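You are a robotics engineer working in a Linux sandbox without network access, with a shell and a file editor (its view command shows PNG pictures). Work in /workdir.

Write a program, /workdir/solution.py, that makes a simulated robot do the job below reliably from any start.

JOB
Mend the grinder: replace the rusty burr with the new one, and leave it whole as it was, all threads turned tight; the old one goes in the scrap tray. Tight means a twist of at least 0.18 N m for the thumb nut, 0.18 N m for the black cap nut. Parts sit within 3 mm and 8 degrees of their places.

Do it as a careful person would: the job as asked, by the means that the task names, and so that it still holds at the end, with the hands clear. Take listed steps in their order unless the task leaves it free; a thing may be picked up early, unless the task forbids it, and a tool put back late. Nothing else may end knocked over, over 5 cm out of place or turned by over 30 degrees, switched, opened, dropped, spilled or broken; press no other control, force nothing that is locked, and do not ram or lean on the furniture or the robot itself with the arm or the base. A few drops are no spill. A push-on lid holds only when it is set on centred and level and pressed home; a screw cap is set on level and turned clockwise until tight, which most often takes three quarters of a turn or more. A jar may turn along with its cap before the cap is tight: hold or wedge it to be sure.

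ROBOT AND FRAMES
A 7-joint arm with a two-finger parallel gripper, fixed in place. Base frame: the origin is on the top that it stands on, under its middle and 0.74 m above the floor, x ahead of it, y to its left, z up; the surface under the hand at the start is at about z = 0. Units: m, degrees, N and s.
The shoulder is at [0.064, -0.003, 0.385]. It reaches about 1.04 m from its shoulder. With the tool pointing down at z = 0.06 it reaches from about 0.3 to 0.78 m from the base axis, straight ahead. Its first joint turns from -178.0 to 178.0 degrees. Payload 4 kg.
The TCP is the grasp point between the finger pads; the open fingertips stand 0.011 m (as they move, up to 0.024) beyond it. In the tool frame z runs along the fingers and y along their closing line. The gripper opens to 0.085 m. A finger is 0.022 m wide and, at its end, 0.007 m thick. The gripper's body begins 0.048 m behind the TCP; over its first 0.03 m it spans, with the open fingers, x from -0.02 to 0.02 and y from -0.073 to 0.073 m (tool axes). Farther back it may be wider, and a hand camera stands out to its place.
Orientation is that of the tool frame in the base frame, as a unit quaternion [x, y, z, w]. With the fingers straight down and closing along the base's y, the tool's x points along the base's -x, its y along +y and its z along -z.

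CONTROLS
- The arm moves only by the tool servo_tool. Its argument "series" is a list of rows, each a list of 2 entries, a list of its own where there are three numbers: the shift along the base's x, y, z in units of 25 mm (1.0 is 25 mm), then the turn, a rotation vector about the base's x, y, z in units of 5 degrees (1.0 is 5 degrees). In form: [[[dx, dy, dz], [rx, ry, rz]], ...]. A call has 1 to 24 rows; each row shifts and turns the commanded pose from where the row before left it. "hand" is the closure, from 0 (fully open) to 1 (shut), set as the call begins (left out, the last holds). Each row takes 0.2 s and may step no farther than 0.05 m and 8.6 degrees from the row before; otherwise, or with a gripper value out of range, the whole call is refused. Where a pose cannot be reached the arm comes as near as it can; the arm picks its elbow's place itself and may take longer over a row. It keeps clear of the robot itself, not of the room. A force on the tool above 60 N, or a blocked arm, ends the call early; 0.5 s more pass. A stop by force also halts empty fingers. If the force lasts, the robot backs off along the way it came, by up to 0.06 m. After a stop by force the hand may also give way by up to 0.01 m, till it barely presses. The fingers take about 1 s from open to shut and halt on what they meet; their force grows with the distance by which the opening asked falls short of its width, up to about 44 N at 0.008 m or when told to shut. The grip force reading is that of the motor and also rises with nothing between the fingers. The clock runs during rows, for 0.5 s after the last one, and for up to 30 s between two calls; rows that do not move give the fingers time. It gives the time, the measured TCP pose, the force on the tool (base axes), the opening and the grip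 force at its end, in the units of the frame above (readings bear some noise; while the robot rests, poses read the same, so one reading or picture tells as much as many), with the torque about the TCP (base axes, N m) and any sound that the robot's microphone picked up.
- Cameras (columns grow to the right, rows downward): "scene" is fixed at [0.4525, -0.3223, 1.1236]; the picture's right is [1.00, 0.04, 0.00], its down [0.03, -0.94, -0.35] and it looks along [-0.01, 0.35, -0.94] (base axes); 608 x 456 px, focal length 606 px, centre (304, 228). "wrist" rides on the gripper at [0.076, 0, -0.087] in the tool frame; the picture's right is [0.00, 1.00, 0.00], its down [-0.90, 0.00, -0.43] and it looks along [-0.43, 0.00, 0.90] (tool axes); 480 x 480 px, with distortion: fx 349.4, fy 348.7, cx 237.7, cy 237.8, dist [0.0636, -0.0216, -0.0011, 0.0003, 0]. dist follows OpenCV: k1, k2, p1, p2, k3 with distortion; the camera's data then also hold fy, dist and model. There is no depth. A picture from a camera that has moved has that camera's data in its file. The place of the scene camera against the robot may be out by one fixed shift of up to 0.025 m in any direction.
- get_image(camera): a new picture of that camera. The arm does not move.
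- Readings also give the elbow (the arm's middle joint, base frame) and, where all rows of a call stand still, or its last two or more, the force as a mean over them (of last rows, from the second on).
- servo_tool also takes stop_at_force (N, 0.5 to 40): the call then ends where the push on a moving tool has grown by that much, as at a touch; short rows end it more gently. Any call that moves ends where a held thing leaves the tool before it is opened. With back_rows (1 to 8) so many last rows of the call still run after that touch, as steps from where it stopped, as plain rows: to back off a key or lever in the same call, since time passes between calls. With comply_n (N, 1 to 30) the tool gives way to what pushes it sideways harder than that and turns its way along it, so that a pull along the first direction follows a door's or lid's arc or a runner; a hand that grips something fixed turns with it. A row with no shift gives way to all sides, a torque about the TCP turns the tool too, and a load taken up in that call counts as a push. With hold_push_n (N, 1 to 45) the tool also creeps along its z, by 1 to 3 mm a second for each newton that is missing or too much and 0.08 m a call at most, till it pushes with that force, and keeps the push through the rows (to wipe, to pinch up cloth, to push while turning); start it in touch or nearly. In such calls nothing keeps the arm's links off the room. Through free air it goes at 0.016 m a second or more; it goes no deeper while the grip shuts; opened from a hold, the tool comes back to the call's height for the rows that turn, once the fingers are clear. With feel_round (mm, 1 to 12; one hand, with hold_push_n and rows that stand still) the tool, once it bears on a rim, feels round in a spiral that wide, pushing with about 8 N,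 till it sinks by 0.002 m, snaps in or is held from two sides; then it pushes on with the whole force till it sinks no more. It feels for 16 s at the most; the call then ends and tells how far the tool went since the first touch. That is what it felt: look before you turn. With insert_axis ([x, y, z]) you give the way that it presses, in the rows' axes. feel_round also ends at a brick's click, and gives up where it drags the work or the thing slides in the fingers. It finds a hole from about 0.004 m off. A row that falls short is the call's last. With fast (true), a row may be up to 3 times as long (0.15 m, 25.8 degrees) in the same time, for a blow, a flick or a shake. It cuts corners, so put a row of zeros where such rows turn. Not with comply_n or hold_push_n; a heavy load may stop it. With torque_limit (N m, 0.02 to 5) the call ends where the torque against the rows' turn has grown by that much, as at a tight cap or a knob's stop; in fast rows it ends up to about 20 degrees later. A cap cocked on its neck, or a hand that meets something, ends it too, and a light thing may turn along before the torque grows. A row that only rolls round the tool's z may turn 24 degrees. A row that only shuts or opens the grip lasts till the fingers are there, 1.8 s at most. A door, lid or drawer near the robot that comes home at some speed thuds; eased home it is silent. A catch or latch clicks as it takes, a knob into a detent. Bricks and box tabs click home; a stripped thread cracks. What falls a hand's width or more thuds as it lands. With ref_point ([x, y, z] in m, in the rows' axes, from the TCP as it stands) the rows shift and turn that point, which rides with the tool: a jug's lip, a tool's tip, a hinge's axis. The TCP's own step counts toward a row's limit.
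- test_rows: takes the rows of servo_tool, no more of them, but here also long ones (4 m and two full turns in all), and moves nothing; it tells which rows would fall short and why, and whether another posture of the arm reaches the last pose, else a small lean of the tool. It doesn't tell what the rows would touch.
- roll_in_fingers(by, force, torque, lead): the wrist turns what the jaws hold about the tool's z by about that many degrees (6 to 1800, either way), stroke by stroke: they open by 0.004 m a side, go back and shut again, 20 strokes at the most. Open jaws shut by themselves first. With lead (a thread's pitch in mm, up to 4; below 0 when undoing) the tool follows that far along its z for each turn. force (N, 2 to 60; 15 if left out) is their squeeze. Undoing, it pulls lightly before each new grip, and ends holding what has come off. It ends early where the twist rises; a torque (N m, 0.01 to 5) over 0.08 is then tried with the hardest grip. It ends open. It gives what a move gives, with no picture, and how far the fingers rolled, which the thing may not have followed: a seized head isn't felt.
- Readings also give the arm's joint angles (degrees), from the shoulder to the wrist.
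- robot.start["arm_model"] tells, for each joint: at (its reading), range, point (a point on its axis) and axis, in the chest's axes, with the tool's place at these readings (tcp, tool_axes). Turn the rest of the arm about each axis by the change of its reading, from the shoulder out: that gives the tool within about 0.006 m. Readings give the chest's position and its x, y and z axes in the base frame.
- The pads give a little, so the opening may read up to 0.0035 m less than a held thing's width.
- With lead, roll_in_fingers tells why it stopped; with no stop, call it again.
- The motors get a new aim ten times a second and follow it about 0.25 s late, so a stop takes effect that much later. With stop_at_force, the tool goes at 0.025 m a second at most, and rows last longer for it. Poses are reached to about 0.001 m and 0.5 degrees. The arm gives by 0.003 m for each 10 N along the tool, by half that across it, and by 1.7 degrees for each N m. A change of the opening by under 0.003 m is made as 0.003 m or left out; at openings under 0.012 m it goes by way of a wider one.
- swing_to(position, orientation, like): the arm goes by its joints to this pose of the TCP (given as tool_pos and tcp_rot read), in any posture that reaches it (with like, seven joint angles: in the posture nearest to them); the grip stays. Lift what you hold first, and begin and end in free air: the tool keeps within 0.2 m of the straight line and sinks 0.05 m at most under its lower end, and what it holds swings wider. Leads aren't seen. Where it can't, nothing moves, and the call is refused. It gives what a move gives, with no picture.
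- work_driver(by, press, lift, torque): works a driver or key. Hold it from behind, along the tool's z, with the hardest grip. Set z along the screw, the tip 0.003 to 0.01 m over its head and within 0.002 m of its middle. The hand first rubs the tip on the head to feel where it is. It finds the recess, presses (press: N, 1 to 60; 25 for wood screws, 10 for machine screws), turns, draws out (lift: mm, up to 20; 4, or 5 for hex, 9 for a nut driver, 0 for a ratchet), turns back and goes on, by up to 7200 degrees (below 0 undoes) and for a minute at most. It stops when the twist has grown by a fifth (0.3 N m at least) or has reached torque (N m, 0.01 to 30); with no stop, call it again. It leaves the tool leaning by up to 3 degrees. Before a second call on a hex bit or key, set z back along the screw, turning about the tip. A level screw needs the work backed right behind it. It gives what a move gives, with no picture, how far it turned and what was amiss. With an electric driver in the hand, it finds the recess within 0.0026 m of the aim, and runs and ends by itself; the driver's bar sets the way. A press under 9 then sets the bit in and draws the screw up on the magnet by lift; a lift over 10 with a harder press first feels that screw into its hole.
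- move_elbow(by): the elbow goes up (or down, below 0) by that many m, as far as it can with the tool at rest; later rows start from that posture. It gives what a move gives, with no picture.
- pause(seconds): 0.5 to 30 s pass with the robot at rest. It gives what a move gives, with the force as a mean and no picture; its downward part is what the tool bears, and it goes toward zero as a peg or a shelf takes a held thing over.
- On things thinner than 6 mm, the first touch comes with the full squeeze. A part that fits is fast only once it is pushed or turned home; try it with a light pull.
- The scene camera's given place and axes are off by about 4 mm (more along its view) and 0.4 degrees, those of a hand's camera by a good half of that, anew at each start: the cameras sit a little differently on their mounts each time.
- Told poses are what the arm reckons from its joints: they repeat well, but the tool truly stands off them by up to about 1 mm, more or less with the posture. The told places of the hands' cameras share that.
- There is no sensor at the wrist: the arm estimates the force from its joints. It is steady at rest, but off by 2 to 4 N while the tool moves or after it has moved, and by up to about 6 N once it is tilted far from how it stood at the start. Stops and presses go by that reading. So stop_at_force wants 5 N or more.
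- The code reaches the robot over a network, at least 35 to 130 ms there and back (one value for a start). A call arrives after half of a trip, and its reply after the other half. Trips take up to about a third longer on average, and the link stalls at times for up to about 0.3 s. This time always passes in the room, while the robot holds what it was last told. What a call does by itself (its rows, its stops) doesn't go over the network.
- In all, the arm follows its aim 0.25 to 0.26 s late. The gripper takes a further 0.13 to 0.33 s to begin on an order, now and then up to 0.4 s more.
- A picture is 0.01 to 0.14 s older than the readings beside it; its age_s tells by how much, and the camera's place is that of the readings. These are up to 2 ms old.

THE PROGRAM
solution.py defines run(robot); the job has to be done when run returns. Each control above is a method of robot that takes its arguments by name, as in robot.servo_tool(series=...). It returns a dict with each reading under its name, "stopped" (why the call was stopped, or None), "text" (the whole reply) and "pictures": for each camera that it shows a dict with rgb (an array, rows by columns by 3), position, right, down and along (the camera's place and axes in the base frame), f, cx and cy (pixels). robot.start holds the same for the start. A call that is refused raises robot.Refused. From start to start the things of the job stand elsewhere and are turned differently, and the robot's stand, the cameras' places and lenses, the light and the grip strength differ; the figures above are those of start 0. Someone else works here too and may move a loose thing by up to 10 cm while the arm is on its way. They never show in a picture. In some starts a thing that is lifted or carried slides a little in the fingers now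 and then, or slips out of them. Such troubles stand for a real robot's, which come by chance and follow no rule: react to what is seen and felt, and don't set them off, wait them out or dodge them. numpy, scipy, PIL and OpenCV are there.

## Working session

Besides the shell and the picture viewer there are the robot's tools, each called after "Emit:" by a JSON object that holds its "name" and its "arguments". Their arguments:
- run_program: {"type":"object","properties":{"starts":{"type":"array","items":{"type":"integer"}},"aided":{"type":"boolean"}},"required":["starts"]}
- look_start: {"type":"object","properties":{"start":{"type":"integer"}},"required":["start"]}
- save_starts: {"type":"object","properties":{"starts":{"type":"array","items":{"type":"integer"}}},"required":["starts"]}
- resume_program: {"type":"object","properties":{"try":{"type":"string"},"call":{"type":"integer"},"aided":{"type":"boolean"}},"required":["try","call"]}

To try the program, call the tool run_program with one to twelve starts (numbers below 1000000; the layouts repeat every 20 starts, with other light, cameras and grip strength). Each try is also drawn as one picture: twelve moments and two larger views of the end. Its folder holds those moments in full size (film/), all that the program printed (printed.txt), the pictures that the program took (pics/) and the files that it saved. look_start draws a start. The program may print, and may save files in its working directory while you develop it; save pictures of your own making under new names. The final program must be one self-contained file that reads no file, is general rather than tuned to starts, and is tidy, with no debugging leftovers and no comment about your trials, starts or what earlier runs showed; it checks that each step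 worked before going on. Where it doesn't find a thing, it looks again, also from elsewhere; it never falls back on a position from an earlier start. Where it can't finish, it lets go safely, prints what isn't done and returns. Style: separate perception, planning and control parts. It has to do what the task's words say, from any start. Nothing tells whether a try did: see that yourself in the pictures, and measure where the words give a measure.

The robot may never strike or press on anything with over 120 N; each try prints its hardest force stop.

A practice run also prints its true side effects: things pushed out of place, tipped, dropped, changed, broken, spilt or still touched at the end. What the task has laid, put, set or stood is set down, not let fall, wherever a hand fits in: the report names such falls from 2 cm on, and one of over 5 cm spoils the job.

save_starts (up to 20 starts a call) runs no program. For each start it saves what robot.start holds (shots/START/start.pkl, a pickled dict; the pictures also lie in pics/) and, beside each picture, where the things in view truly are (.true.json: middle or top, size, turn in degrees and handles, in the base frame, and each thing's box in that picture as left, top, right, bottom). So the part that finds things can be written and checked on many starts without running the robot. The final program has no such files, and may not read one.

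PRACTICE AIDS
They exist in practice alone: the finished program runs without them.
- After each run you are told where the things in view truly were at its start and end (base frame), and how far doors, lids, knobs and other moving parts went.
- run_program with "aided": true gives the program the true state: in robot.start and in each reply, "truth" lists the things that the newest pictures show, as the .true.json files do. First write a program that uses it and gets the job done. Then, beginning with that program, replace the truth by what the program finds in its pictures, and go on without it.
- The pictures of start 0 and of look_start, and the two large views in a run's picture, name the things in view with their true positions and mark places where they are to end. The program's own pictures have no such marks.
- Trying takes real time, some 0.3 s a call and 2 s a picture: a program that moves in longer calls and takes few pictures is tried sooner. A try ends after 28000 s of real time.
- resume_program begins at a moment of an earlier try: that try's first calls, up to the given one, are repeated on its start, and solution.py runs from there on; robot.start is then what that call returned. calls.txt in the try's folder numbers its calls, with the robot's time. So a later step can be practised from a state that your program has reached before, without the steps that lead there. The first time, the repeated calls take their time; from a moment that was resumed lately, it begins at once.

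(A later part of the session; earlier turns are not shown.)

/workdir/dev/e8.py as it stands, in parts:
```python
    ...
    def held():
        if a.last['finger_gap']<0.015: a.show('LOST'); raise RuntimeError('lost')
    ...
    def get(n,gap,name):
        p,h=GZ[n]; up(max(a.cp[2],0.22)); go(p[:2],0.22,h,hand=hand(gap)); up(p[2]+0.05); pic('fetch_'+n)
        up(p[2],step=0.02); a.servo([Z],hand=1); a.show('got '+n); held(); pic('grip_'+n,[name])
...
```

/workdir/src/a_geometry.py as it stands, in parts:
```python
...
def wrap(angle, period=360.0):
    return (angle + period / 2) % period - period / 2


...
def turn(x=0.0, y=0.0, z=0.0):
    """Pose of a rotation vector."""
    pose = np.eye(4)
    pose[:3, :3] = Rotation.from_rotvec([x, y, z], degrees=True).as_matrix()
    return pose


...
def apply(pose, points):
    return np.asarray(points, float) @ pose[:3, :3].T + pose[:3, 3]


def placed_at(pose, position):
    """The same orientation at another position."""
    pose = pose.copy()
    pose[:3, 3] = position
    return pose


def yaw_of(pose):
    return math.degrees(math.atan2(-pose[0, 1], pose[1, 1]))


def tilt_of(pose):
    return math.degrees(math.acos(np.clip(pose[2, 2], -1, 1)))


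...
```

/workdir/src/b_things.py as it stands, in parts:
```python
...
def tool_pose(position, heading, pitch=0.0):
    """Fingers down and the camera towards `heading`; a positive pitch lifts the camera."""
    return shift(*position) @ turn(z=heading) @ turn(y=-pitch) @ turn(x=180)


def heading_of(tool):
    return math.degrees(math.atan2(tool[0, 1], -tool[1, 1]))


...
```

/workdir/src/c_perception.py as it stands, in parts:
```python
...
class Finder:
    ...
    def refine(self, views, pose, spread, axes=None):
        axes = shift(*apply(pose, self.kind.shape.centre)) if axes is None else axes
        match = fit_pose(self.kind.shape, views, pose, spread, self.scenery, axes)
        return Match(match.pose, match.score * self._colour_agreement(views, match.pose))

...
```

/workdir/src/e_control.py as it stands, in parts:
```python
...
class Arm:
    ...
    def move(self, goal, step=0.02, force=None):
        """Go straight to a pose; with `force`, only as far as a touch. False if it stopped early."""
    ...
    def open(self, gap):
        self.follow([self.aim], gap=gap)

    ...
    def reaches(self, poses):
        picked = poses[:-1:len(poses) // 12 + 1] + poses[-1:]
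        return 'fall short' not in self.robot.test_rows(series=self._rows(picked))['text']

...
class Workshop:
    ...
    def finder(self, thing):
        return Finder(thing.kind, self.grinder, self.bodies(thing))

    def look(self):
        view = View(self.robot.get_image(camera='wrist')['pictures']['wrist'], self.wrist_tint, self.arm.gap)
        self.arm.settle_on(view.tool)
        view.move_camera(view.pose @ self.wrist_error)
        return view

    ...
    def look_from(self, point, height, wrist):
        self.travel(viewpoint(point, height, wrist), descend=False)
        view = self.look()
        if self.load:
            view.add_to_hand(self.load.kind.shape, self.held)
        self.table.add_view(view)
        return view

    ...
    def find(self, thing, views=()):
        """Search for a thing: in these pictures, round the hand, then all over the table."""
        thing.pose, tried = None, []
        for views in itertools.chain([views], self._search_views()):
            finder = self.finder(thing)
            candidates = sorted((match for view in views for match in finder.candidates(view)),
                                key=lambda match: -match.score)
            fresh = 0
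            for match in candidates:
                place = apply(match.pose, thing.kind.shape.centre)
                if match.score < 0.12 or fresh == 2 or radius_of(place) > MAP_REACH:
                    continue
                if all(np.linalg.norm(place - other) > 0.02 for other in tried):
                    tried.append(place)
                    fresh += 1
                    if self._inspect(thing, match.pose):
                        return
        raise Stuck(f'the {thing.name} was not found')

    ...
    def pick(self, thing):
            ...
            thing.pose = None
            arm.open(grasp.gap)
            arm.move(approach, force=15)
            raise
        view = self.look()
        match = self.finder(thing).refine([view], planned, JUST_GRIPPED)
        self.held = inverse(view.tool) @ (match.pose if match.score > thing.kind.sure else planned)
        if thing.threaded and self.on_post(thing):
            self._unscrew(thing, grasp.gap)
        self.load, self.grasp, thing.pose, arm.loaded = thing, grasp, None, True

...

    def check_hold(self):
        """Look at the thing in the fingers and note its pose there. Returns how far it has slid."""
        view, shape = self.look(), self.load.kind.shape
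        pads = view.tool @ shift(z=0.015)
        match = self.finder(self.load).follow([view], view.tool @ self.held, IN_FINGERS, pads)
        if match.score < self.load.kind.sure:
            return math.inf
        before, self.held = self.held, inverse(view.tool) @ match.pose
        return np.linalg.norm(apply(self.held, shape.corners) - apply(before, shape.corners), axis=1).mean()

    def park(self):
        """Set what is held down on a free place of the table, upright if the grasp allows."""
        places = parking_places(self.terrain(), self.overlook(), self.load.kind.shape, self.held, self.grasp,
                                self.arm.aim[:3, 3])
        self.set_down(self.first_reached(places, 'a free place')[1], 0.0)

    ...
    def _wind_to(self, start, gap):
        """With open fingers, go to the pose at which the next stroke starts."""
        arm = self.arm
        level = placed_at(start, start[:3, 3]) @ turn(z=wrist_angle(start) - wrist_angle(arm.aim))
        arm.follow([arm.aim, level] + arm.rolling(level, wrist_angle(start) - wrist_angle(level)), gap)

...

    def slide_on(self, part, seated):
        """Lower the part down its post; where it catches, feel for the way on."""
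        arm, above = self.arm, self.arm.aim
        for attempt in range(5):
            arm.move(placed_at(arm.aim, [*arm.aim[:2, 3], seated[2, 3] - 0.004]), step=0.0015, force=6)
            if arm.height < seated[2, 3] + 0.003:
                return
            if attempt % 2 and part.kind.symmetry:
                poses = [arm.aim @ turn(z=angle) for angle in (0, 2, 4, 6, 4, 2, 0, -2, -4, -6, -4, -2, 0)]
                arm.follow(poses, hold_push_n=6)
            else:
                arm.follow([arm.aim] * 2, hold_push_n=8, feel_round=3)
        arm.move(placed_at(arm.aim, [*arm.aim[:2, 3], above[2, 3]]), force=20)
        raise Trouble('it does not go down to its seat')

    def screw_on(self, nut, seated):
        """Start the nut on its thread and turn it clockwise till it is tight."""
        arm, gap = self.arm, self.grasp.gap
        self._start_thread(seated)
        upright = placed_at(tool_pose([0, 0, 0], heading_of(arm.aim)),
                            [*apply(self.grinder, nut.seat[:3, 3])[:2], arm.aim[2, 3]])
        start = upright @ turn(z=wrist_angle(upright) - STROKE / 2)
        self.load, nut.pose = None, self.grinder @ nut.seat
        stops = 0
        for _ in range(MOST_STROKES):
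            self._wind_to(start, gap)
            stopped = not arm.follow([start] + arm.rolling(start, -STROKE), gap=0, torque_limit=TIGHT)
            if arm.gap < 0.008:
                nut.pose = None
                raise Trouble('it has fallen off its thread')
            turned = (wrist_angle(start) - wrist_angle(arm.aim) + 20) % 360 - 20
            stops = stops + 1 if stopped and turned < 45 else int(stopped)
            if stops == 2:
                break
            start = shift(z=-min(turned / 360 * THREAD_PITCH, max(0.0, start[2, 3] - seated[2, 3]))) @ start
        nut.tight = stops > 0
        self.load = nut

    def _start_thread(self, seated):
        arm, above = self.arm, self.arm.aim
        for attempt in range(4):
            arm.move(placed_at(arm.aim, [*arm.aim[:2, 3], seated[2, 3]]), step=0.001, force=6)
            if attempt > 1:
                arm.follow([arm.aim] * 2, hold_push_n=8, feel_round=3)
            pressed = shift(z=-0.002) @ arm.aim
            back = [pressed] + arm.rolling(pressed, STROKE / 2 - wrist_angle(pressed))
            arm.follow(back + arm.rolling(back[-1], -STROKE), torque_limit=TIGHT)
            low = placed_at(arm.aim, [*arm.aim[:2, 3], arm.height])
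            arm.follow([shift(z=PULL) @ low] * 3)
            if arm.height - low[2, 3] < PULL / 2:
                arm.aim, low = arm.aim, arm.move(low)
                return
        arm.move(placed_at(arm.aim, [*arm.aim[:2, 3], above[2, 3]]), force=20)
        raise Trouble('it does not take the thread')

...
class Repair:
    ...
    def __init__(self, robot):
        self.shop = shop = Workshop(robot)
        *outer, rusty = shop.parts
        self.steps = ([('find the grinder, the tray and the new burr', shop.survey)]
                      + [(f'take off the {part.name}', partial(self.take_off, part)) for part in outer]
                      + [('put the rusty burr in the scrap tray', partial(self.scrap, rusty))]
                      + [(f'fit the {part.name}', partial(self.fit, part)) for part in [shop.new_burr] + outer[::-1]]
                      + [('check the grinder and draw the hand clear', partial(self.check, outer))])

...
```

```bash
cd /workdir; cat dev/base.py; cat dev/e8.py; ls runs/009_start9; head -c 3000 runs/009_start9/printed.txt; cat shots/0/*/*scene*.true.json 2>/dev/null | head -c 5000; ls shots/0 shots/0/*
```

```text
import numpy as np, cv2, math, pickle
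from scipy.spatial.transform import Rotation as Rot
_LOG=open('log.txt','w')
def print(*a):
    _LOG.write(' '.join(str(x) for x in a)+'\n'); _LOG.flush()
def down(yaw):
    a=math.radians(yaw); x=np.array([math.cos(a),math.sin(a),0]); z=np.array([0,0,-1.])
    return np.column_stack([x,np.cross(z,x),z])
def heading(R): return math.degrees(math.atan2(R[1,0],R[0,0]))
def hand(gap): return float(np.clip(1-gap/0.0852,0,1))
CAM_P=np.array([0.076,0,-0.087])
CAM_R=np.column_stack([[0,1,0],[-0.9023,0,-0.431],[-0.431,0,0.9023]])
Z=[[0,0,0],[0,0,0]]
STD=['time','tool_pos','tcp_rot','contact_force','wrist_torque','finger_gap','grasp_force','joint angles','elbow','chest position','chest axes',"joints allow a turn about the tool's z of",'mean force']
class Arm:
    def __init__(s,robot):
        s.r=robot; s.last=robot.start; s.sync()
    def sync(s): s.cp=s.p; s.cR=s.R
    @property
    def p(s): return np.array(s.last['tool_pos'])
    @property
    def R(s): return Rot.from_quat(s.last['tcp_rot']).as_matrix()
    def servo(s,rows,**k):
        s.last=s.r.servo_tool(series=rows,**k)
        for d,r in rows:
            s.cp=s.cp+np.array(d)*0.025; s.cR=Rot.from_rotvec(np.radians(r)*5).as_matrix()@s.cR
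        if s.last['stopped'] or 'hold_push_n' in k or 'out of reach' in s.last['text']: s.sync()
        return s.last
    def rows(s,p,R=None,step=0.045,ang=8.0,n=None):
        d=np.array(p)-s.cp
        rv=np.zeros(3) if R is None else np.degrees(Rot.from_matrix(R@s.cR.T).as_rotvec())
        if n is None: n=max(1,math.ceil(np.linalg.norm(d)/step),math.ceil(np.linalg.norm(rv)/ang))
        return [[(d/n/0.025).tolist(),(rv/n/5).tolist()] for _ in range(n)]
    def move(s,p,R=None,step=0.045,ang=8.0,**k):
        rows=s.rows(p,R,step,ang)
        for i in range(0,len(rows),24):
            s.servo(rows[i:i+24],**k)
            if s.last['stopped']: break
        return s.last
    def rollrows(s,deg,step=23):
        n=math.ceil(abs(deg)/step); ax=-s.cR[:,2]
        return [[[0,0,0],(ax*deg/n/5).tolist()]]*n
    def swing(s,p,yaw):
        az=math.degrees(math.atan2(p[1],p[0]-0.06))
        like=[az,20,0,90,0,70,(yaw-az+180)%360-180]
        s.last=s.r.swing_to(position=list(map(float,p)),orientation=Rot.from_matrix(down(yaw)).as_quat().tolist(),like=like)
        s.cp=np.array(p,float); s.cR=down(yaw)
    def pic(s,names=(),cam='wrist'):
        r=s.r.get_image(camera=cam)
        for t in r.get('truth',[]):
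            if any(n in t['name'] for n in names): print('    TRUE',t['name'],t.get('centre',t.get('top')),t['yaw'],t.get('tilt'))
        s.truth=r.get('truth')
        return r['pictures'][cam]
    def show(s,tag=''):
        l=s.last; R=s.R
        print(f"{tag} t{l['time']} p{l['tool_pos']} e{np.round((s.p-s.cp)*1e3,1).tolist()} h{heading(R):.1f} F{l['contact_force']} T{l['wrist_torque']} gap {l['finger_gap']} {l['grasp_force']} J3,7 {l['joint angles'][2]},{l['joint angles'][6]}")
        for t in l['text'].split('\n'):
            if t.split(':')[0] not in STD: print('    >>',t[:230])
def cam_pose(eye,target,right):
    z=np.array(target,float)-eye; z/=np.linalg.norm(z)
    x=np.array(right,float)-z*np.dot(z,right)
    x/=np.linalg.norm(x); y=np.cross(z,x)
    Rc=np.column_stack([x,y,z]); R=Rc@CAM_R.T
    return np.array(eye)-R@CAM_P,R
def sidepic(a,target,heading_,dist,elev):
    h=math.radians(heading_); e=math.radians(elev)
    d=np.array([math.cos(h)*math.cos(e),math.sin(h)*math.cos(e),math.sin(e)])
    p,R=cam_pose(np.array(target)+dist*d,target,right=[math.sin(h),-math.cos(h),0])
    a.move(p,R); a.pic()
def run(robot):
    a=Arm(robot); rec=[]
    try: job(a,robot,rec)
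    except Exception as e:
        import traceback; print(traceback.format_exc())
    pickle.dump(rec,open('rec.pkl','wb'))
def job(a,robot,rec):
    T={t['name']:t for t in robot.start['truth']}
    G=np.array(T['grinder hopper']['centre'][:2]); yaw=T['grinder hopper']['yaw']
    c,s=math.cos(math.radians(yaw)),math.sin(math.radians(yaw))
    W=lambda x,y: G+np.array([c*x-s*y,s*x+c*y])
    az=lambda p: math.degrees(math.atan2(p[1],p[0]-0.06))
    def near(h,p,per=360): return az(p)+(h-az(p)+per/2)%per-per/2
    seed=int(abs(T['new burr']['centre'][0])*1000)
    OFF={494:0.0,720:0.001,441:0.002,232:0.0015,87:0.0007}.get(seed,0.0005); print('OFF',OFF)
    off=OFF*np.array([0.8,0.6])
    def pic(tag,names=()):
        p=a.pic(names); rec.append((tag,p,a.truth,{k:a.last[k] for k in ('tool_pos','tcp_rot','finger_gap','joint angles')}))
    def go(xy,z,h=None,**k):
        if h is not None:
            d=near(h,xy)-near(heading(a.cR),a.cp)
            if abs(d)>150: a.move([*(a.cp[:2]+xy)/2,z],down(heading(a.cR)+d/2))
        a.move([*xy,z],None if h is None else down(h),**k)
    def up(z,**k): a.move([*a.cp[:2],z],**k)
    def held():
        if a.last['finger_gap']<0.015: a.show('LOST'); raise RuntimeError('lost')
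    busy=[(np.array(T['new burr']['centre'][:2]),0.05),(np.array(T['bmill scrap']['top'][:2]),0.09)]
    def spot(r,ys,xs):
        best=None
        for x in xs:
            for y in ys:
                p=W(x,y); d=np.linalg.norm(p-[0.06,0])
                if 0.3<d<0.68 and all(np.linalg.norm(p-q)>r+rq for q,rq in busy):
                    sc=math.hypot(x,y)
                    if best is None or sc<best[0]: best=(sc,p)
        busy.append((best[1],r)); return best[1]
    xs=np.arange(-0.4,0.4,0.01)
    try: P={'hopper':spot(0.10,[-0.15,-0.18],xs)}
    except: P={'hopper':spot(0.10,[0,-0.1],[-0.28,0.28])}
    for n in ('cap','collar','nutA','nutB'): P[n]=spot(0.035,[-0.13,-0.17,-0.21],xs)
    try: P['crank']=spot(0.04,[-0.20],xs)
    except: P['crank']=spot(0.04,[0.0],[-0.2,0.2,0.3,-0.3])
    print(P)
    def settle():
        tgt=a.cp.copy()
        for i in range(3):
            e=tgt-a.p
            if np.abs(e[:2]).max()<0.0003: break
            a.move(a.cp+0.7*e)
        return tgt
    def unscrew(xy,half):
        a.servo([Z]+a.rollrows(-half),hand=hand(0.036),torque_limit=0.6)
        for k in range(20):
            a.servo([Z]+a.rollrows(2*half),hand=1)
            if k==0: a.show('turn0')
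            if (k+1)*2*half>=1950:
                z=a.cp[2]
                a.servo([[[0,0,0.14],[0,0,0]],Z,Z])
                if a.p[2]-z>0.0015:
                    a.show(f'off after {(k+1)*2*half}'); a.servo([[[0,0,0.1],[0,0,0]]]+a.rollrows(-half)); return
                a.move([*xy,z])
            a.servo([Z]+a.rollrows(-2*half)+[[[0,0,2*half/360/25],[0,0,0]]],hand=hand(0.036))
        raise RuntimeError('stuck')
    GZ={}
    def put(n,h,z,gap,zt):
        up(zt,step=0.02); held(); go(P[n],zt,h); held(); pic('carry_'+n); up(z+0.004,step=0.03)
        up(z-0.008,step=0.001,stop_at_force=6); a.show('down '+n); GZ[n]=(a.p,h)
        a.servo([Z],hand=hand(gap)); up(z+0.05); pic('parked_'+n)
    def get(n,gap,name):
        p,h=GZ[n]; up(max(a.cp[2],0.22)); go(p[:2],0.22,h,hand=hand(gap)); up(p[2]+0.05); pic('fetch_'+n)
        up(p[2],step=0.02); a.servo([Z],hand=1); a.show('got '+n); held(); pic('grip_'+n,[name])
    def lower(z,tag,feel=True):
        for i in range(4):
            up(z-0.004,step=0.0015,stop_at_force=6); a.show(tag)
            if a.p[2]<z+0.0015: return True
            if not feel: return False
            a.servo([Z,Z],hold_push_n=8,feel_round=3); a.show('  feel')
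    def screw(xy,zseat,tag,mode):
        up(zseat,step=0.001,stop_at_force=6); a.show('on stud'); z0=a.p[2]; half=105
        for k in range(14):
            zc=a.p[2]-0.0015
            a.servo([Z,[[0,0,(zc-a.cp[2])/0.025],[0,0,0]]]+a.rollrows(-2*half),hand=1,torque_limit=0.3); a.show(f'in{k} dz {1e3*(a.p[2]-z0):.1f}')
            if a.last['stopped'] and k>5: break
            if k in(1,): pic('screwing',[tag])
            a.servo([Z]+[[[0,0,(a.p[2]-a.cp[2])/0.025],[0,0,0]]],hand=hand(0.036))
            a.servo(a.rollrows(near(az(xy)+half,xy)-near(heading(a.cR),xy)))
        pic('snug',[tag,'crank'])
        if mode=='steps':
            for k in range(16):
                a.servo(a.rollrows(-2)+[Z,Z]); a.show(f'step{k}')
                if abs(a.last['wrist_torque'][2])>1.3: break
        else:
            a.servo([Z],hand=hand(0.036)); a.move(a.p,down(az(xy)+40))
            a.last=robot.roll_in_fingers(by=80,torque=mode,lead=1.0,force=40); a.sync(); a.show('rollin')
        pic('tight',[tag,'crank'])
        a.servo([Z],hand=hand(0.04)); up(0.24); pic('after',[tag,'crank'])
    up(0.45); a.swing([*G,0.32],az(G)); pic('mid')
    for dh in (-100,100,0): go(G,0.23,az(G)+dh); pic('cal')
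    # cap
    go(G,0.22,az(G),hand=hand(0.04)); up(0.184,step=0.02); pic('at_cap'); unscrew(G,135); pic('held_cap',['cap'])
    put('cap',az(P['cap']),0.028,0.045,0.205)
    hc=yaw-90
    up(0.22); go(G,0.22,hc); pic('over_crank',['crank']); up(0.1695,step=0.02); a.servo([Z],hand=1); pic('held_crank',['crank'])
    put('crank',hc,0.0255,0.045,0.205)
    up(0.22); go(G,0.21,az(G),hand=hand(0.05)); pic('over_collar'); up(0.156,step=0.02); a.servo([Z],hand=1); pic('held_collar')
    put('collar',az(P['collar']),0.026,0.055,0.205)
    N={'nutA':W(-0.085,0),'nutB':W(0.085,0)}
    for n,xy in N.items():
        up(0.21); go(xy,0.21,az(xy),hand=hand(0.036)); up(0.16); pic('over_'+n); up(0.110,step=0.02); unscrew(xy,105); pic('held_'+n)
        up(0.17,step=0.02); put(n,az(P[n]),0.034,0.045,0.21)
    hh=near(yaw,G,180)
    up(0.22); go(G,0.21,hh,hand=hand(0.034)); pic('over_hopper'); up(0.140,step=0.004,stop_at_force=8); a.show('at boss'); a.servo([Z],hand=1); a.show('grip'); pic('held_hopper',['hopper'])
    zh=a.p[2]
    put('hopper',hh,zh-0.07,0.034,zh+0.11)
    up(0.22); go(G,0.21,az(G),hand=hand(0.04)); pic('over_rusty'); up(0.120,step=0.004,stop_at_force=8); a.show('at burr'); a.servo([Z],hand=1); a.show('grip'); pic('held_rusty')
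    up(0.235,step=0.01); a.show('lifted'); held(); tr=np.array(T['bmill scrap']['top'][:2]); go(tr,0.235,az(tr)); up(0.14); pic('over_tray'); up(0.06); up(0.045,step=0.001,stop_at_force=6); a.show('in tray')
    a.servo([Z],hand=hand(0.04)); up(0.16); pic('tray_done',['rusty'])
    for k in range(3):
        B=T['new burr']['centre'] if k==0 else B
        go(np.array(B[:2]),0.16,az(B),hand=hand(0.045)); pic('burr_far'); t=[t for t in a.truth if t['name']=='new burr'][0]; B=t['centre']
        hb=near(t['yaw'],B,90); go(np.array(B[:2]),0.16,hb); up(0.10); pic('burr_near'); up(0.050,step=0.02); a.servo([Z],hand=1); pic('grip_burr',['new burr'])
        if a.last['finger_gap']>0.015: break
        B=[t for t in a.truth if t['name']=='new burr'][0]['centre']; up(0.16)
    up(0.235,step=0.02); held(); go(G+off,0.235,near(yaw,G,90)); up(0.222); settle(); pic('hover_burr',['new burr'])
    lower(0.120,'burr'); pic('seated_burr',['new burr']); a.servo([Z],hand=hand(0.04)); up(0.21); pic('done_burr',['new burr'])
    get('hopper',0.034,'hopper'); up(zh+0.11,step=0.02); held(); go(G+off,zh+0.11,hh); up(zh+0.065); settle(); pic('hover_hopper',['hopper'])
    lower(zh,'hopper'); pic('seated_hopper',['hopper']); a.servo([Z],hand=hand(0.034)); up(0.21); pic('done_hopper',['hopper'])
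    for (n,xy),mode in zip(N.items(),(0.3,'steps')):
        get(n,0.045,'thumb'); up(0.21,step=0.02); held(); go(xy+off,0.21,az(xy)+105); up(0.130); settle(); pic('hover_'+n,['thumb'])
        screw(xy,0.110,'thumb',mode)
    get('collar',0.055,'collar'); up(0.21,step=0.02); held(); go(G+off,0.21,az(G)); up(0.198); settle(); pic('hover_collar',['collar'])
    lower(0.156,'collar'); a.servo([Z],hand=hand(0.05)); up(0.21); pic('done_collar',['collar'])
    get('crank',0.045,'crank'); up(0.21,step=0.02); held(); go(G+off,0.21,hc); up(0.198); settle(); pic('hover_crank',['crank'])
    lower(0.1695,'crank'); pic('seated_crank',['crank']); a.servo([Z],hand=hand(0.045)); up(0.22); pic('done_crank',['crank'])
    get('cap',0.045,'cap'); up(0.22,step=0.02); held(); go(G+off,0.22,az(G)+105); up(0.20); settle(); pic('hover_cap',['cap'])
    screw(G,0.184,'cap',0.5 if OFF<0.0012 else 'steps')
    go(G,0.26,hc); pic('end',['cap','crank','collar','thumb','hopper','burr'])
calls.txt
film
film.png
log.txt
pics
printed.txt
rec.pkl
solution.py
{"time_s": 0.0, "things": [{"name": "new burr", "centre": [0.732, 0.013, 0.018], "size": [0.044, 0.044, 0.036], "yaw": -91.0, "tilt": 0, "foot_top_z": [0.0, 0.036], "box": [449, 263, 473, 286]}, {"name": "grinder hopper", "centre": [0.45, 0.16, 0.1], "size": [0.2, 0.084, 0.06], "yaw": 0.0, "tilt": 0, "foot_top_z": [0.07, 0.13], "box": [263, 155, 369, 202]}, {"name": "black collar", "centre": [0.45, 0.16, 0.137], "size": [0.034, 0.034, 0.014], "yaw": 0.0, "tilt": 0, "foot_top_z": [0.13, 0.144], "box": [307, 165, 326, 181]}, {"name": "grinder crank", "centre": [0.45, 0.204, 0.168], "size": [0.112, 0.024, 0.048], "yaw": 90.0, "tilt": 0, "foot_top_z": [0.144, 0.192], "box": [310, 109, 325, 175]}, {"name": "thumb nut", "centre": [0.365, 0.16, 0.087], "size":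 [0.027, 0.027, 0.022], "yaw": 0.0, "tilt": 0, "foot_top_z": [0.076, 0.098], "box": [264, 172, 279, 188]}, {"name": "thumb nut", "centre": [0.535, 0.16, 0.087], "size": [0.027, 0.027, 0.022], "yaw": 0.0, "tilt": 0, "foot_top_z": [0.076, 0.098], "box": [354, 175, 369, 191]}, {"name": "black cap nut", "centre": [0.45, 0.16, 0.167], "size": [0.027, 0.027, 0.022], "yaw": 0.0, "tilt": 0, "foot_top_z": [0.156, 0.178], "box": [309, 155, 325, 173]}, {"name": "rusty burr", "centre": [0.45, 0.16, 0.088], "size": [0.044, 0.044, 0.036], "yaw": 0.0, "tilt": 0, "foot_top_z": [0.07, 0.106], "box": [305, 179, 328, 192]}, {"name": "bmill scrap", "top": [0.8, 0.16, 0.004], "size": [0.124, 0.094], "yaw": 0.0}, {"name": "leaflet", "centre": [0.151, 0.381, 0.133], "size": [0.42, 0.193, 0.265], "yaw": -10.0, "tilt": 0, "foot_top_z": [0.0, 0.265], "box": [51, 0, 285, 158]}]}shots/0/start.pkl

shots/0:
pics
start.pkl

shots/0/pics:
000_scene.json
000_scene.png
000_scene.true.json
000_wrist.json
000_wrist.png
000_wrist.true.json
```

```bash
cd /workdir; ls runs/009_start9/pics | head; head -c 1200 runs/009_start9/calls.txt; echo; grep -n "stopped\|>>" runs/009_start9/log.txt | head -20; sed -n 1,60p runs/009_start9/log.txt | cut -c1-220; du -sh runs; df -h /workdir | tail -1; cat dev/t9.py | head -30
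```

```text
000_scene.json
000_scene.png
000_wrist.json
000_wrist.png
004_wrist.json
004_wrist.png
006_wrist.json
006_wrist.png
010_wrist.json
010_wrist.png
1 1.3 s servo_tool
2 9.2 s swing_to
3 9.4 s get_image
4 12.6 s servo_tool
5 12.8 s get_image
6 16.0 s servo_tool
7 19.3 s servo_tool
8 19.5 s get_image
9 22.7 s servo_tool
10 22.8 s get_image
11 24.3 s servo_tool
12 25.3 s servo_tool
13 25.4 s get_image
14 28.1 s servo_tool
15 33.2 s servo_tool
16 38.2 s servo_tool
17 43.3 s servo_tool
18 48.5 s servo_tool
19 53.6 s servo_tool
20 58.7 s servo_tool
21 64.0 s servo_tool
22 69.3 s servo_tool
23 74.4 s servo_tool
24 79.5 s servo_tool
25 84.6 s servo_tool
26 90.3 s servo_tool
27 95.4 s servo_tool
28 100.5 s servo_tool
29 105.5 s servo_tool
30 107.5 s servo_tool
31 109.9 s servo_tool
32 110.0 s get_image
33 110.9 s servo_tool
34 112.5 s servo_tool
35 112.6 s get_image
36 114.5 s servo_tool
37 117.0 s servo_tool
38 118.2 s servo_tool
39 119.2 s servo_tool
40 119.3 s get_image
41 120.8 s servo_tool
42 122.4 s servo_tool
43 122.5 s get_image
44 123.8 s servo_tool
45 125.2 s servo_tool
46 125.3 s get_image
47 126.4 s servo_tool
48 128.6 s servo_tool
49 128.7 s get_image
50 130.6 s servo_tool
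51 133.5 s servo_tool
52 134.9 s servo_tool
53 135.9 s servo_tool
54 136.1 s get_image
55 137.7 s servo_tool
56 140.6 s servo_tool
57 140.8 s get_image

7:    >> stopped in row 9: the force on the tool changed by as much as was asked; the commanded pose now lies on the row's line, as far along as the tool got
11:    >> stopped in row 11: the force on the tool changed by as much as was asked; the commanded pose now lies on the row's line, as far along as the tool got
13:    >> stopped in row 9: the force on the tool changed by as much as was asked; the commanded pose now lies on the row's line, as far along as the tool got
17:    >> stopped in row 7: the force on the tool changed by as much as was asked; the commanded pose now lies on the row's line, as far along as the tool got
21:    >> stopped in row 9: the force on the tool changed by as much as was asked; the commanded pose now lies on the row's line, as far along as the tool got
26:    >> stopped in row 9: the force on the tool changed by as much as was asked; the commanded pose now lies on the row's line, as far along as the tool got
31:    >> stopped in row 10: the force on the tool changed by as much as was asked; the commanded pose now lies on the row's line, as far along as the tool got
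36:    >> stopped in row 23: the force on the tool changed by as much as was asked; the commanded pose now lies on the row's line, as far along as the tool got
43:    >> stopped in row 22: the force on the tool changed by as much as was asked; the commanded pose now lies on the row's line, as far along as the tool got
52:    >> stopped in row 15: the force on the tool changed by as much as was asked; the commanded pose now lies on the row's line, as far along as the tool got
66:    >> stopped in row 8: the torque grew by the amount asked; the commanded pose is now the measured one
71:    >> fingers rolled: 22.0
72:    >> strokes: 2
73:    >> stopped: the twist at the wrist rose to the torque asked for
86:    >> stopped in row 17: the force on the tool changed by as much as was asked; the commanded pose now lies on the row's line, as far along as the tool got
100:    >> stopped in row 9: the torque grew by the amount asked; the commanded pose is now the measured one
130:    >> stopped in row 7: the force on the tool changed by as much as was asked; the commanded pose now lies on the row's line, as far along as the tool got
136:    >> stopped in row 22: the force on the tool changed by as much as was asked; the commanded pose now lies on the row's line, as far along as the tool got
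143:    >> stopped in row 12: the force on the tool changed by as much as was asked; the commanded pose now lies on the row's line, as far along as the tool got
156:    >> stopped in row 6: the torque grew by the amount asked; the commanded pose is now the measured one
OFF 0.0007
{'hopper': array([0.5 , 0.44]), 'cap': array([0.36, 0.42]), 'collar': array([0.37, 0.5 ]), 'nutA': array([0.29, 0.42]), 'nutB': array([0.3, 0.5]), 'crank': array([0.22, 0.49])}
turn0 t33.2 p[0.5, 0.29, 0.1849] e[0.0, 0.0, 0.9] h168.6 F[-2.3, -0.7, 2.1] T[0.0, 0.24, -0.18] gap 0.0264 38.6 J3,7 -66.3,92.9
off after 2160 t107.5 p[0.4998, 0.2906, 0.1938] e[-0.2, 0.6, 1.0] h168.4 F[0.3, -0.5, 0.0] T[0.2, 0.18, -0.12] gap 0.0268 38.9 J3,7 -64.2,94.7
    TRUE black cap nut [0.5, 0.291, 0.179] 52.0 0
down cap t117.0 p[0.3601, 0.4205, 0.028] e[0.0, 0.0, 0.0] h54.3 F[-0.6, -0.5, 1.6] T[0.04, -0.05, 0.15] gap 0.0268 39.1 J3,7 19.7,24.8
    >> stopped in row 9: the force on the tool changed by as much as was asked; the commanded pose now lies on the row's line, as far along as the tool got
    TRUE grinder crank [0.5, 0.243, 0.162] -90.0 12
    TRUE grinder crank [0.5, 0.243, 0.162] -90.0 12
down crank t133.5 p[0.2199, 0.4902, 0.024] e[0.0, 0.0, 0.0] h90.2 F[0.0, -0.1, 1.7] T[-0.03, 0.23, 0.1] gap 0.024 38.8 J3,7 12.8,34.9
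    >> stopped in row 11: the force on the tool changed by as much as was asked; the commanded pose now lies on the row's line, as far along as the tool got
down collar t152.1 p[0.3704, 0.4999, 0.0254] e[0.0, 0.0, 0.0] h58.3 F[-0.2, 0.3, 0.9] T[0.04, 0.13, 0.15] gap 0.0329 38.4 J3,7 21.3,19.0
    >> stopped in row 9: the force on the tool changed by as much as was asked; the commanded pose now lies on the row's line, as far along as the tool got
turn0 t167.3 p[0.5849, 0.2899, 0.1104] e[-0.1, -0.1, 0.4] h133.8 F[-1.1, 0.0, 0.4] T[-0.15, -0.03, -0.12] gap 0.0248 39.1 J3,7 -40.9,78.4
off after 2310 t258.4 p[0.5845, 0.2898, 0.1194] e[-0.5, -0.2, 0.1] h134.0 F[-0.2, -0.2, -0.7] T[0.05, 0.11, -0.11] gap 0.0268 39.0 J3,7 -43.9,77.4
down nutA t269.5 p[0.2896, 0.4189, 0.0345] e[0.0, 0.0, 0.0] h61.3 F[-1.2, -0.2, 1.2] T[0.06, 0.06, 0.0] gap 0.0268 39.3 J3,7 17.6,27.1
    >> stopped in row 7: the force on the tool changed by as much as was asked; the commanded pose now lies on the row's line, as far along as the tool got
turn0 t283.6 p[0.4155, 0.2898, 0.1107] e[0.5, -0.2, 0.7] h144.5 F[0.5, -2.0, 1.0] T[-0.1, 0.0, -0.01] gap 0.0252 38.9 J3,7 -14.6,88.5
off after 2310 t370.4 p[0.4149, 0.2902, 0.1191] e[-0.1, 0.2, -0.2] h144.1 F[2.0, -3.4, -1.3] T[0.24, 0.05, -0.09] gap 0.0264 38.8 J3,7 -25.4,78.2
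down nutB t381.2 p[0.2999, 0.5005, 0.0347] e[0.0, 0.0, 0.0] h64.3 F[-0.3, -0.9, 1.1] T[0.02, 0.1, 0.13] gap 0.0264 39.0 J3,7 -3.3,-3.4
    >> stopped in row 9: the force on the tool changed by as much as was asked; the commanded pose now lies on the row's line, as far along as the tool got
at boss t392.1 p[0.4993, 0.2893, 0.1395] e[-0.7, -0.7, -0.5] h0.1 F[0.5, -0.8, 0.4] T[0.08, 0.31, 0.12] gap 0.0336 0.1 J3,7 9.5,-25.7
grip t393.5 p[0.4993, 0.2893, 0.1397] e[-0.7, -0.7, -0.3] h0.1 F[0.6, -0.7, 0.2] T[0.27, 0.27, 0.05] gap 0.026 38.7 J3,7 9.5,-25.7
    TRUE grinder hopper [0.5, 0.29, 0.1] -180.0 0
down hopper t401.5 p[0.4993, 0.4404, 0.0699] e[0.0, 0.0, 0.0] h0.0 F[-0.2, 1.4, -0.8] T[-0.19, 0.19, 0.0] gap 0.026 39.1 J3,7 9.6,-38.5
    >> stopped in row 9: the force on the tool changed by as much as was asked; the commanded pose now lies on the row's line, as far along as the tool got
at burr t412.2 p[0.5, 0.289, 0.1192] e[0.0, -1.0, -0.8] h33.2 F[0.3, -0.4, -0.1] T[0.04, 0.24, 0.33] gap 0.0396 0.0 J3,7 0.8,1.0
grip t413.7 p[0.5, 0.2892, 0.1196] e[0.0, -0.8, -0.4] h33.2 F[0.1, -0.4, 0.2] T[0.07, 0.18, 0.29] gap 0.0244 38.9 J3,7 0.8,1.0
lifted t416.8 p[0.4998, 0.2893, 0.2353] e[-0.2, -0.7, 0.3] h33.2 F[-1.2, -0.2, -0.8] T[0.15, 0.06, -0.15] gap 0.0244 39.0 J3,7 0.6,0.5
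in tray t424.3 p[0.1501, 0.2895, 0.0536] e[0.0, 0.0, 0.0] h72.8 F[0.8, -1.2, -0.9] T[0.25, 0.05, 0.2] gap 0.0244 38.7 J3,7 -0.2,-14.7
    >> stopped in row 10: the force on the tool changed by as much as was asked; the commanded pose now lies on the row's line, as far along as the tool got
    TRUE rusty burr [0.15, 0.29, 0.022] -141.0 0
    TRUE new burr [0.087, 0.415, 0.018] 27.0 0
    TRUE new burr [0.501, 0.29, 0.19] -90.0 0
burr t459.9 p[0.5001, 0.29, 0.1204] e[0.0, 0.0, 0.0] h-0.1 F[0.4, 0.9, -0.7] T[-0.11, 0.15, 0.16] gap 0.0248 38.6 J3,7 5.6,-28.5
    >> stopped in row 23: the force on the tool changed by as much as was asked; the commanded pose now lies on the row's line, as far along as the tool got
    TRUE new burr [0.5, 0.29, 0.088] -90.0 0
    TRUE new burr [0.501, 0.29, 0.088] -90.0 0
got hopper t468.7 p[0.4997, 0.4402, 0.0692] e[0.4, -0.2, -0.7] h0.3 F[-0.6, -0.7, 0.4] T[0.2, 0.13, 0.0] gap 0.026 38.7 J3,7 5.6,-40.7
    TRUE grinder hopper [0.5, 0.44, 0.03] 180.0 0
    TRUE grinder hopper [0.501, 0.291, 0.165] -180.0 0
hopper t485.2 p[0.5006, 0.2903, 0.1393] e[0.0, 0.0, 0.0] h0.3 F[0.5, 0.2, -1.2] T[-0.14, 0.03, 0.11] gap 0.026 38.9 J3,7 4.8,-29.0
    >> stopped in row 22: the force on the tool changed by as much as was asked; the commanded pose now lies on the row's line, as far along as the tool got
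    TRUE grinder hopper [0.501, 0.29, 0.1] -180.0 0
    TRUE grinder hopper [0.501, 0.29, 0.1] -180.0 0
got nutA t495.5 p[0.2887, 0.419, 0.034] e[-0.9, 0.1, -0.5] h60.9 F[-0.1, -0.6, 0.9] T[0.05, 0.11, 0.17] gap 0.0264 39.0 J3,7 -6.4,-11.4
    TRUE thumb nut [0.289, 0.419, 0.011] -110.0 0
    TRUE thumb nut [0.3, 0.501, 0.011] -107.0 0
    TRUE thumb nut [0.585, 0.291, 0.107] -37.0 0
    TRUE thumb nut [0.3, 0.501, 0.011] -107.0 0
on stud t507.3 p[0.5858, 0.2902, 0.1189] e[0.0, 0.0, 0.0] h133.8 F[-0.3, -0.8, 0.3] T[0.25, -0.12, 0.11] gap 0.0264 38.6 J3,7 -27.6,86.8
    >> stopped in row 15: the force on the tool changed by as much as was asked; the commanded pose now lies on the row's line, as far along as the tool got
in0 dz -2.7 t511.4 p[0.5852, 0.2891, 0.1162] e[-0.6, -1.1, -1.2] h-76.6 F[-0.3, -4.7, -5.0] T[0.14, 0.12, -0.08] gap 0.0248 39.1 J3,7 46.8,-76.1
in1 dz -2.6 t521.9 p[0.5853, 0.2894, 0.1163] e[-0.5, -0.8, 1.7] h-76.1 F[-3.9, -2.9, 3.2] T[-0.03, 0.16, 0.09] gap 0.0264 38.7 J3,7 44.8,-76.9
    TRUE thumb nut [0.585, 0.29, 0.092] -87.0 0
    TRUE thumb nut [0.3, 0.501, 0.011] -107.0 0
in2 dz -2.8 t533.0 p[0.5853, 0.2896, 0.1161] e[-0.5, -0.6, 0.3] h-76.5 F[-4.0, -4.0, 1.1] T[0.0, 0.05, 0.11] gap 0.0268 38.8 J3,7 54.8,-72.4
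in3 dz -3.0 t543.6 p[0.5852, 0.29, 0.1159] e[-0.6, -0.2, 1.0] h-76.0 F[-4.6, -2.7, 2.8] T[0.04, -0.03, 0.05] gap 0.0248 38.5 J3,7 44.7,-76.6
in4 dz -3.7 t553.7 p[0.5851, 0.2898, 0.1152] e[-0.7, -0.4, 0.5] h-76.2 F[-2.8, -1.7, 0.4] T[0.01, 0.15, 0.1] gap 0.0268 38.6 J3,7 44.9,-76.3
in5 dz -4.0 t563.3 p[0.5851, 0.2902, 0.1149] e[-0.7, 0.0, 1.0] h-76.0 F[-3.9, -3.0, 2.1] T[0.09, 0.07, 0.1] gap 0.0268 39.1 J3,7 46.4,-75.8
891M	runs
/dev/vda        252G  2.3G   79G   3% /
exec(open('/workdir/dev/lib.py').read())
KIND=dict(cap=(CAP_NUT,'black cap nut'),crank=(CRANK,'grinder crank'),collar=(COLLAR,'black collar'),nutA=(THUMB_NUT,'thumb nut'),nutB=(THUMB_NUT,'thumb nut'),hopper=(HOPPER,'grinder hopper'),rusty=(RUSTY_BURR,'rusty burr'),new=(NEW_BURR,'new burr'))
ORDER=['cap','crank','collar','nutA','nutB','hopper','rusty','new']
def setup(run):
    rec=load(run); G0=gpose(rec)
    v0=View(rec[0][1],gap=rec[0][3]['finger_gap']); v0.balance_on(apply(G0,circle(0.2,0,sides=100))); tint=v0.tint
    vs=[View(r[1],tint,r[3]['finger_gap']) for r in rec if r[0] in('mid','cal')]
    rough=spot_grinder(vs[0])
    m,corr=measure_grinder(vs,rough,grinder_parts())
    def V(r):
        v=View(r[1],tint,r[3]['finger_gap']); v.move_camera(v.pose@corr); return v
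    return rec,G0,m,corr,V
if __name__=='__main__' and sys.argv[0].endswith('t9.py'):
  ims=[]
  for run in sys.argv[1:]:
    rec,G0,m,corr,V=setup('011_start'+run); G=m.pose
    print(run,'score',round(m.score,2),(G-G0)[:3,3]*1e3,round(wrap(yaw_of(G)-yaw_of(G0)),2))
    for i,r in enumerate(rec):
        if r[0].startswith('view_') and not rec[i-1][0].startswith('view_'):
            n=r[0][5:]; kind,name=KIND[n]; vs=[V(rec[i+1]),V(rec[i+2])]
            c=min([t for t in rec[i+1][2]+rec[i+2][2] if t['name']==name],key=lambda t:np.linalg.norm(np.subtract(t['centre'],vs[0].tool[:3,3])[:2]))
            sc=[(GRINDER,G)]+[(q.kind.shape,G@q.seat) for q in grinder_parts()[ORDER.index(n)+1:]]
            t0=time.time(); f=Finder(kind,G,sc); b=f.identify(vs,shift(*(np.array(c['centre'])-kind.shape.centre+[0.01,-0.01,0])[:2]))
            far=f.candidates(V(r))
            far=[(round(float(m.score),2),int(1e3*np.linalg.norm(apply(m.pose,kind.shape.centre)[:2]-c['centre'][:2]))) for m in far]
            riv=''
            if kind.colour in('black','steel'):
                k2={CAP_NUT:COLLAR,COLLAR:CAP_NUT,CRANK:NEW_BURR,NEW_BURR:CRANK}[kind]; riv=round(Finder(k2,G,sc).identify(vs,shift(*c['centre'][:2])).score,2)
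            if b.pose is None: print('  ',n,'NONE',c,far); continue
            print('  ',n,round(b.score,2),'rival',riv,(apply(b.pose,kind.shape.centre)-c['centre'])*1e3,'tilt',round(tilt_of(b.pose)),c['tilt'],'yaw',round(yaw_of(b.pose)),c['yaw'],round(time.time()-t0,1),far)
```

```bash
cd /workdir; python - <<'E'
import re
p='src/e_control.py'; s=open(p).read()
s=s.replace("                arm.aim, low = arm.aim, arm.move(low)\n","                arm.move(low)\n")
s=s.replace("level = placed_at(start, start[:3, 3]) @ turn(","level = start @ turn(")
s=s.replace("        view = self.look()\n        match = self.finder(thing).refine([view], planned, JUST_GRIPPED)","        view, thing.tight = self.look(), False\n        match = self.finder(thing).refine([view], planned, JUST_GRIPPED)")
open(p,'w').write(s)
E
cat > dev/wrap.py <<'E'


# ---- development wrapper ----
import pickle as _pickle, traceback as _tb, time as _time, builtins as _bi, functools as _ft, copy as _copy
_LOG = None
_DEPTH = [0]
_STATE = dict(n=0, t=0.0, truth=[], shop=None)
def _log(*a):
    if _LOG:
        _LOG.write(f"{_STATE['n']:4d} {_STATE['t']:6.1f} " + '  ' * _DEPTH[0] + ' '.join(str(x) for x in a) + '\n'); _LOG.flush()
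def print(*a):
    _log('PRINT', *a); _bi.print(*a)
def _r(v, k=1, s=1e3): return str(np.round(np.asarray(v, float) * s, k).tolist()).replace(' ', '')
_NAMES = {NEW_BURR: 'new burr', RUSTY_BURR: 'rusty burr', HOPPER: 'grinder hopper', THUMB_NUT: 'thumb nut', COLLAR: 'black collar',
          CRANK: 'grinder crank', CAP_NUT: 'black cap nut', TRAY: 'bmill scrap'}
def _err(kind, pose):
    if pose is None: return 'None'
    c = apply(pose, kind.shape.centre)
    out = f'at {_r(c, 0)} yaw {yaw_of(pose):.0f} tilt {tilt_of(pose):.1f}'
    T = [t for t in _STATE['truth'] if t['name'] == _NAMES[kind]]
    if T:
        pos = lambda t: np.array(t['centre']) if 'centre' in t else np.array(t['top']) + [0, 0, 0.011]
        t = min(T, key=lambda t: np.linalg.norm(pos(t) - c))
        dy = wrap(yaw_of(pose) - t['yaw'] + (90 if kind is CRANK else 0), kind.symmetry) if kind.symmetry else 0
        out += f" ERR {_r(c - pos(t))} dyaw {dy:.1f} truetilt {t.get('tilt')}"
    return out
class _Proxy:
    def __init__(s, robot):
        s._r = robot; s.Refused = robot.Refused; s.start = robot.start; s.rec = [('start', {}, s._pack(robot.start))]
    @staticmethod
    def _pack(r):
        r = dict(r)
        r['pictures'] = {k: dict(p, rgb=cv2.imencode('.png', p['rgb'])[1]) for k, p in (r.get('pictures') or {}).items()}
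        return r
    def __getattr__(s, name):
        f = getattr(s._r, name)
        def call(**k):
            _STATE['n'] += 1
            try: r = f(**k)
            except s.Refused as e:
                s.rec.append((name, k, str(e))); _log('.', name, 'REFUSED', str(e)[:300]); raise
            s.rec.append((name, k, s._pack(r)))
            _STATE['t'] = r.get('time', _STATE['t'])
            if name == 'get_image': _STATE['truth'] = r.get('truth') or []; _log('. pic', k['camera'])
            elif name == 'test_rows':
                if 'every row' not in r['text']: _log('. test', r['text'][:200].replace('\n', '|'))
            else:
                o = {a: (round(b, 2) if isinstance(b, float) else b) for a, b in k.items() if a not in ('series', 'position', 'orientation', 'like')}
                R = np.eye(4); R[:3, :3] = Rotation.from_quat(r['tcp_rot']).as_matrix(); J = r['joint angles']
                tot = np.sum(k['series'], axis=0) if 'series' in k else np.zeros((2, 3))
                _log('.', name[:5], len(k.get('series', [])), f"d{_r(tot[0], 1, 25)} r{_r(tot[1], 0, 5)}", o or '', f"-> p{_r(r['tool_pos'])} h{heading_of(R):.0f} F{_r(r['contact_force'], 1, 1)} Tz{r['wrist_torque'][2]} g{r['finger_gap'] * 1e3:.1f} J{J[2]:.0f},{J[6]:.0f}",
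                     ('STOP ' + str(r['stopped'])[:70]) if r['stopped'] else '', 'OUTOFREACH' if 'out of reach' in r['text'] else '',
                     *[l[:150] for l in r['text'].split('\n') if l.startswith(('sound', 'felt', 'feel', 'heard')) or 'microphone' in l])
            return r
        return call
def _trace(cls, name, after=None):
    f = getattr(cls, name)
    @_ft.wraps(f)
    def g(self, *a, **k):
        _log(name.upper(), *[x.name for x in a if isinstance(x, Thing)])
        _DEPTH[0] += 1
        try:
            r = f(self, *a, **k)
            if after: _log('=', after(self, r, *a))
            return r
        finally: _DEPTH[0] -= 1
    setattr(cls, name, g)
def _quiet(cls, name, after):
    f = getattr(cls, name)
    @_ft.wraps(f)
    def g(self, *a, **k):
        outer = not _STATE.get('busy'); _STATE['busy'] = True; t0 = _time.process_time()
        try: r = f(self, *a, **k)
        finally:
            if outer: _STATE['busy'] = False
        if outer: _log('~', name, after(self, r, *a), f'({_time.process_time() - t0:.1f}s)')
        return r
    setattr(cls, name, g)
def _held(s): return f'held {_r(s.held[:3, 3])} crook {tilt_of(tool_pose([0, 0, 0], 0) @ s.held):.1f}'
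def _gerr(s):
    T = [t for t in _STATE['truth0'] if t['name'] == 'grinder hopper']
    out = f'grinder {_r(s.grinder[:3, 3])} yaw {yaw_of(s.grinder):.1f} camerr {_r(s.wrist_error[:3, 3])} scene {_r(s.scene_error[:3, 3])}'
    return out + (f" ERR {_r(s.grinder[:2, 3] - T[0]['centre'][:2])} {wrap(yaw_of(s.grinder) - T[0]['yaw']):.1f}" if T else '')
def _install():
    for n in ('find', '_inspect', 'park', 'set_down', 'let_go', '_unscrew', 'slide_on', 'screw_on', '_start_thread', 'recover', 'line_up'):
        if hasattr(Workshop, n): _trace(Workshop, n)
    _trace(Workshop, 'survey', lambda s, r: _gerr(s))
    _trace(Workshop, 'pick', lambda s, r, t: _held(s) + f' square {s.grasp.square}')
    _trace(Workshop, 'check_hold', lambda s, r: _held(s) + f' slid {r * 1e3:.1f}')
    for n in ('take_off', 'scrap', 'fit', 'check'): _trace(Repair, n)
    for n in ('identify', 'track', 'follow', 'refine'):
        _quiet(Finder, n, lambda s, r, *a: f'{_NAMES[s.kind]} {r.score:.2f} ' + _err(s.kind, r.pose))
    _quiet(Finder, 'candidates', lambda s, r, *a: _NAMES[s.kind] + ' ' + '; '.join(f'{m.score:.2f} ' + _r(m.pose[:3, 3], 0) for m in r[:4]))
    global measure_grinder
    _mg = measure_grinder
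    def measure_grinder(*a):
        r = _mg(*a); _log('~ measure_grinder', round(r[0].score, 2)); return r
_real_run = run
def run(robot):
    global _LOG
    _LOG = open('log.txt', 'w'); _install()
    _STATE['truth0'] = robot.start.get('truth') or []
    p = _Proxy(robot)
    try: _real_run(p)
    except Exception:
        _log(_tb.format_exc()); _bi.print('CRASH', _tb.format_exc()[-600:])
    _log('END cpu', round(_time.process_time()))
    _pickle.dump(p.rec, open('calls.pkl', 'wb'))
E
cat > dev/mk.sh <<'E'
#!/bin/bash
# mk.sh dev [extra] | final
cd /workdir
if [ "$1" = final ]; then cat src/*.py > solution.py; else cat src/*.py dev/wrap.py $2 > solution.py; fi
python -c "import solution" && wc -l solution.py
E
chmod +x dev/mk.sh; dev/mk.sh dev
```

```text
1667 solution.py
```

Emit:
{"name": "run_program", "arguments": {"starts": [9,0], "aided": true}}

```text
start 9: the program ran to its end; ended at 1120 s after 428 calls; force stops 0; side effects: none; picture: runs/012_start9/film.png
truly, at the start (base frame, m): new burr middle [0.087, 0.415, 0.018], turned 27.0 degrees; grinder hopper middle [0.5, 0.29, 0.1], turned -180.0 degrees; black collar middle [0.5, 0.29, 0.137], turned 180.0 degrees; grinder crank middle [0.5, 0.246, 0.168], turned -90.0 degrees; thumb nut middle [0.585, 0.29, 0.087], turned -180.0 degrees; thumb nut middle [0.415, 0.29, 0.087], turned -180.0 degrees; black cap nut middle [0.5, 0.29, 0.167], turned -180.0 degrees; rusty burr middle [0.5, 0.29, 0.088], turned -180.0 degrees; bmill scrap top [0.15, 0.29, 0.004], turned 180.0 degrees
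truly, at the end (base frame, m): new burr middle [0.566, 0.415, 0.018], turned -18.0 degrees; grinder hopper middle [0.315, 0.435, 0.03], turned -135.0 degrees; black collar middle [0.423, 0.418, 0.007], turned -161.0 degrees; grinder crank middle [0.461, 0.147, 0.024], turned -175.0 degrees; thumb nut middle [0.677, 0.237, 0.011], turned -105.0 degrees; thumb nut middle [0.335, 0.292, 0.011], turned -95.0 degrees; black cap nut middle [0.496, 0.417, 0.011], turned -81.0 degrees; rusty burr middle [0.151, 0.291, 0.022], turned -152.0 degrees; bmill scrap top [0.15, 0.29, 0.004], turned 180.0 degrees
Trouble while trying to fit the new burr: it is not in its seat.
Trouble while trying to fit the new burr: it does not go down to its seat.
Trouble while trying to fit the new burr: it does not go down to its seat.
Trouble while trying to fit the new burr: it does not go down to its seat.
Trouble while trying to fit the new burr: it does not go down to its seat.
Trouble while trying to fit the new burr: it does not go down to its seat.
Trouble while trying to fit the new burr: it does not go down to its seat.
Trouble while trying to fit the new burr: it does not go down to its seat.
Stopped: could not fit the new burr. Not done: fit the new burr; fit the hopper; fit the right thumb nut; fit the left thumb nut; fit the collar; fit the crank; fit the cap nut; check the grinder and draw the hand clear.

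start 0: the program ran to its end; ended at 1085 s after 420 calls; force stops 0; side effects: none; picture: runs/012_start0/film.png
truly, at the start (base frame, m): new burr middle [0.732, 0.013, 0.018], turned -91.0 degrees; grinder hopper middle [0.45, 0.16, 0.1], turned 0.0 degrees; black collar middle [0.45, 0.16, 0.137], turned 0.0 degrees; grinder crank middle [0.45, 0.204, 0.168], turned 90.0 degrees; thumb nut middle [0.365, 0.16, 0.087], turned 0.0 degrees; thumb nut middle [0.535, 0.16, 0.087], turned 0.0 degrees; black cap nut middle [0.45, 0.16, 0.167], turned 0.0 degrees; rusty burr middle [0.45, 0.16, 0.088], turned 0.0 degrees; bmill scrap top [0.8, 0.16, 0.004], turned 0.0 degrees; leaflet middle [0.151, 0.381, 0.133], turned -10.0 degrees
truly, at the end (base frame, m): new burr middle [0.566, 0.344, 0.018], turned -67.0 degrees; grinder hopper middle [0.621, 0.021, 0.03], turned 48.0 degrees; black collar middle [0.514, 0.04, 0.007], turned 51.0 degrees; grinder crank middle [0.55, 0.274, 0.024], turned 179.0 degrees; thumb nut middle [0.441, 0.273, 0.011], turned 118.0 degrees; thumb nut middle [0.59, 0.164, 0.011], turned 139.0 degrees; black cap nut middle [0.441, 0.038, 0.011], turned -4.0 degrees; rusty burr middle [0.773, 0.16, 0.022], turned -18.0 degrees; bmill scrap top [0.8, 0.16, 0.004], turned 0.0 degrees; scrap tray middle [0.8, 0.16, 0.015], turned 0.0 degrees
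Trouble while trying to take off the right thumb nut: it slipped out of the fingers.
Trouble while trying to fit the new burr: it is not in its seat.
Trouble while trying to fit the new burr: it does not go down to its seat.
Trouble while trying to fit the new burr: it does not go down to its seat.
Trouble while trying to fit the new burr: it does not go down to its seat.
Trouble while trying to fit the new burr: it does not go down to its seat.
Trouble while trying to fit the new burr: it does not go down to its seat.
Trouble while trying to fit the new burr: it does not go down to its seat.
Trouble while trying to fit the new burr: it does not go down to its seat.
Stopped: could not fit the new burr. Not done: fit the new burr; fit the hopper; fit the right thumb nut; fit the left thumb nut; fit the collar; fit the crank; fit the cap nut; check the grinder and draw the hand clear.
```

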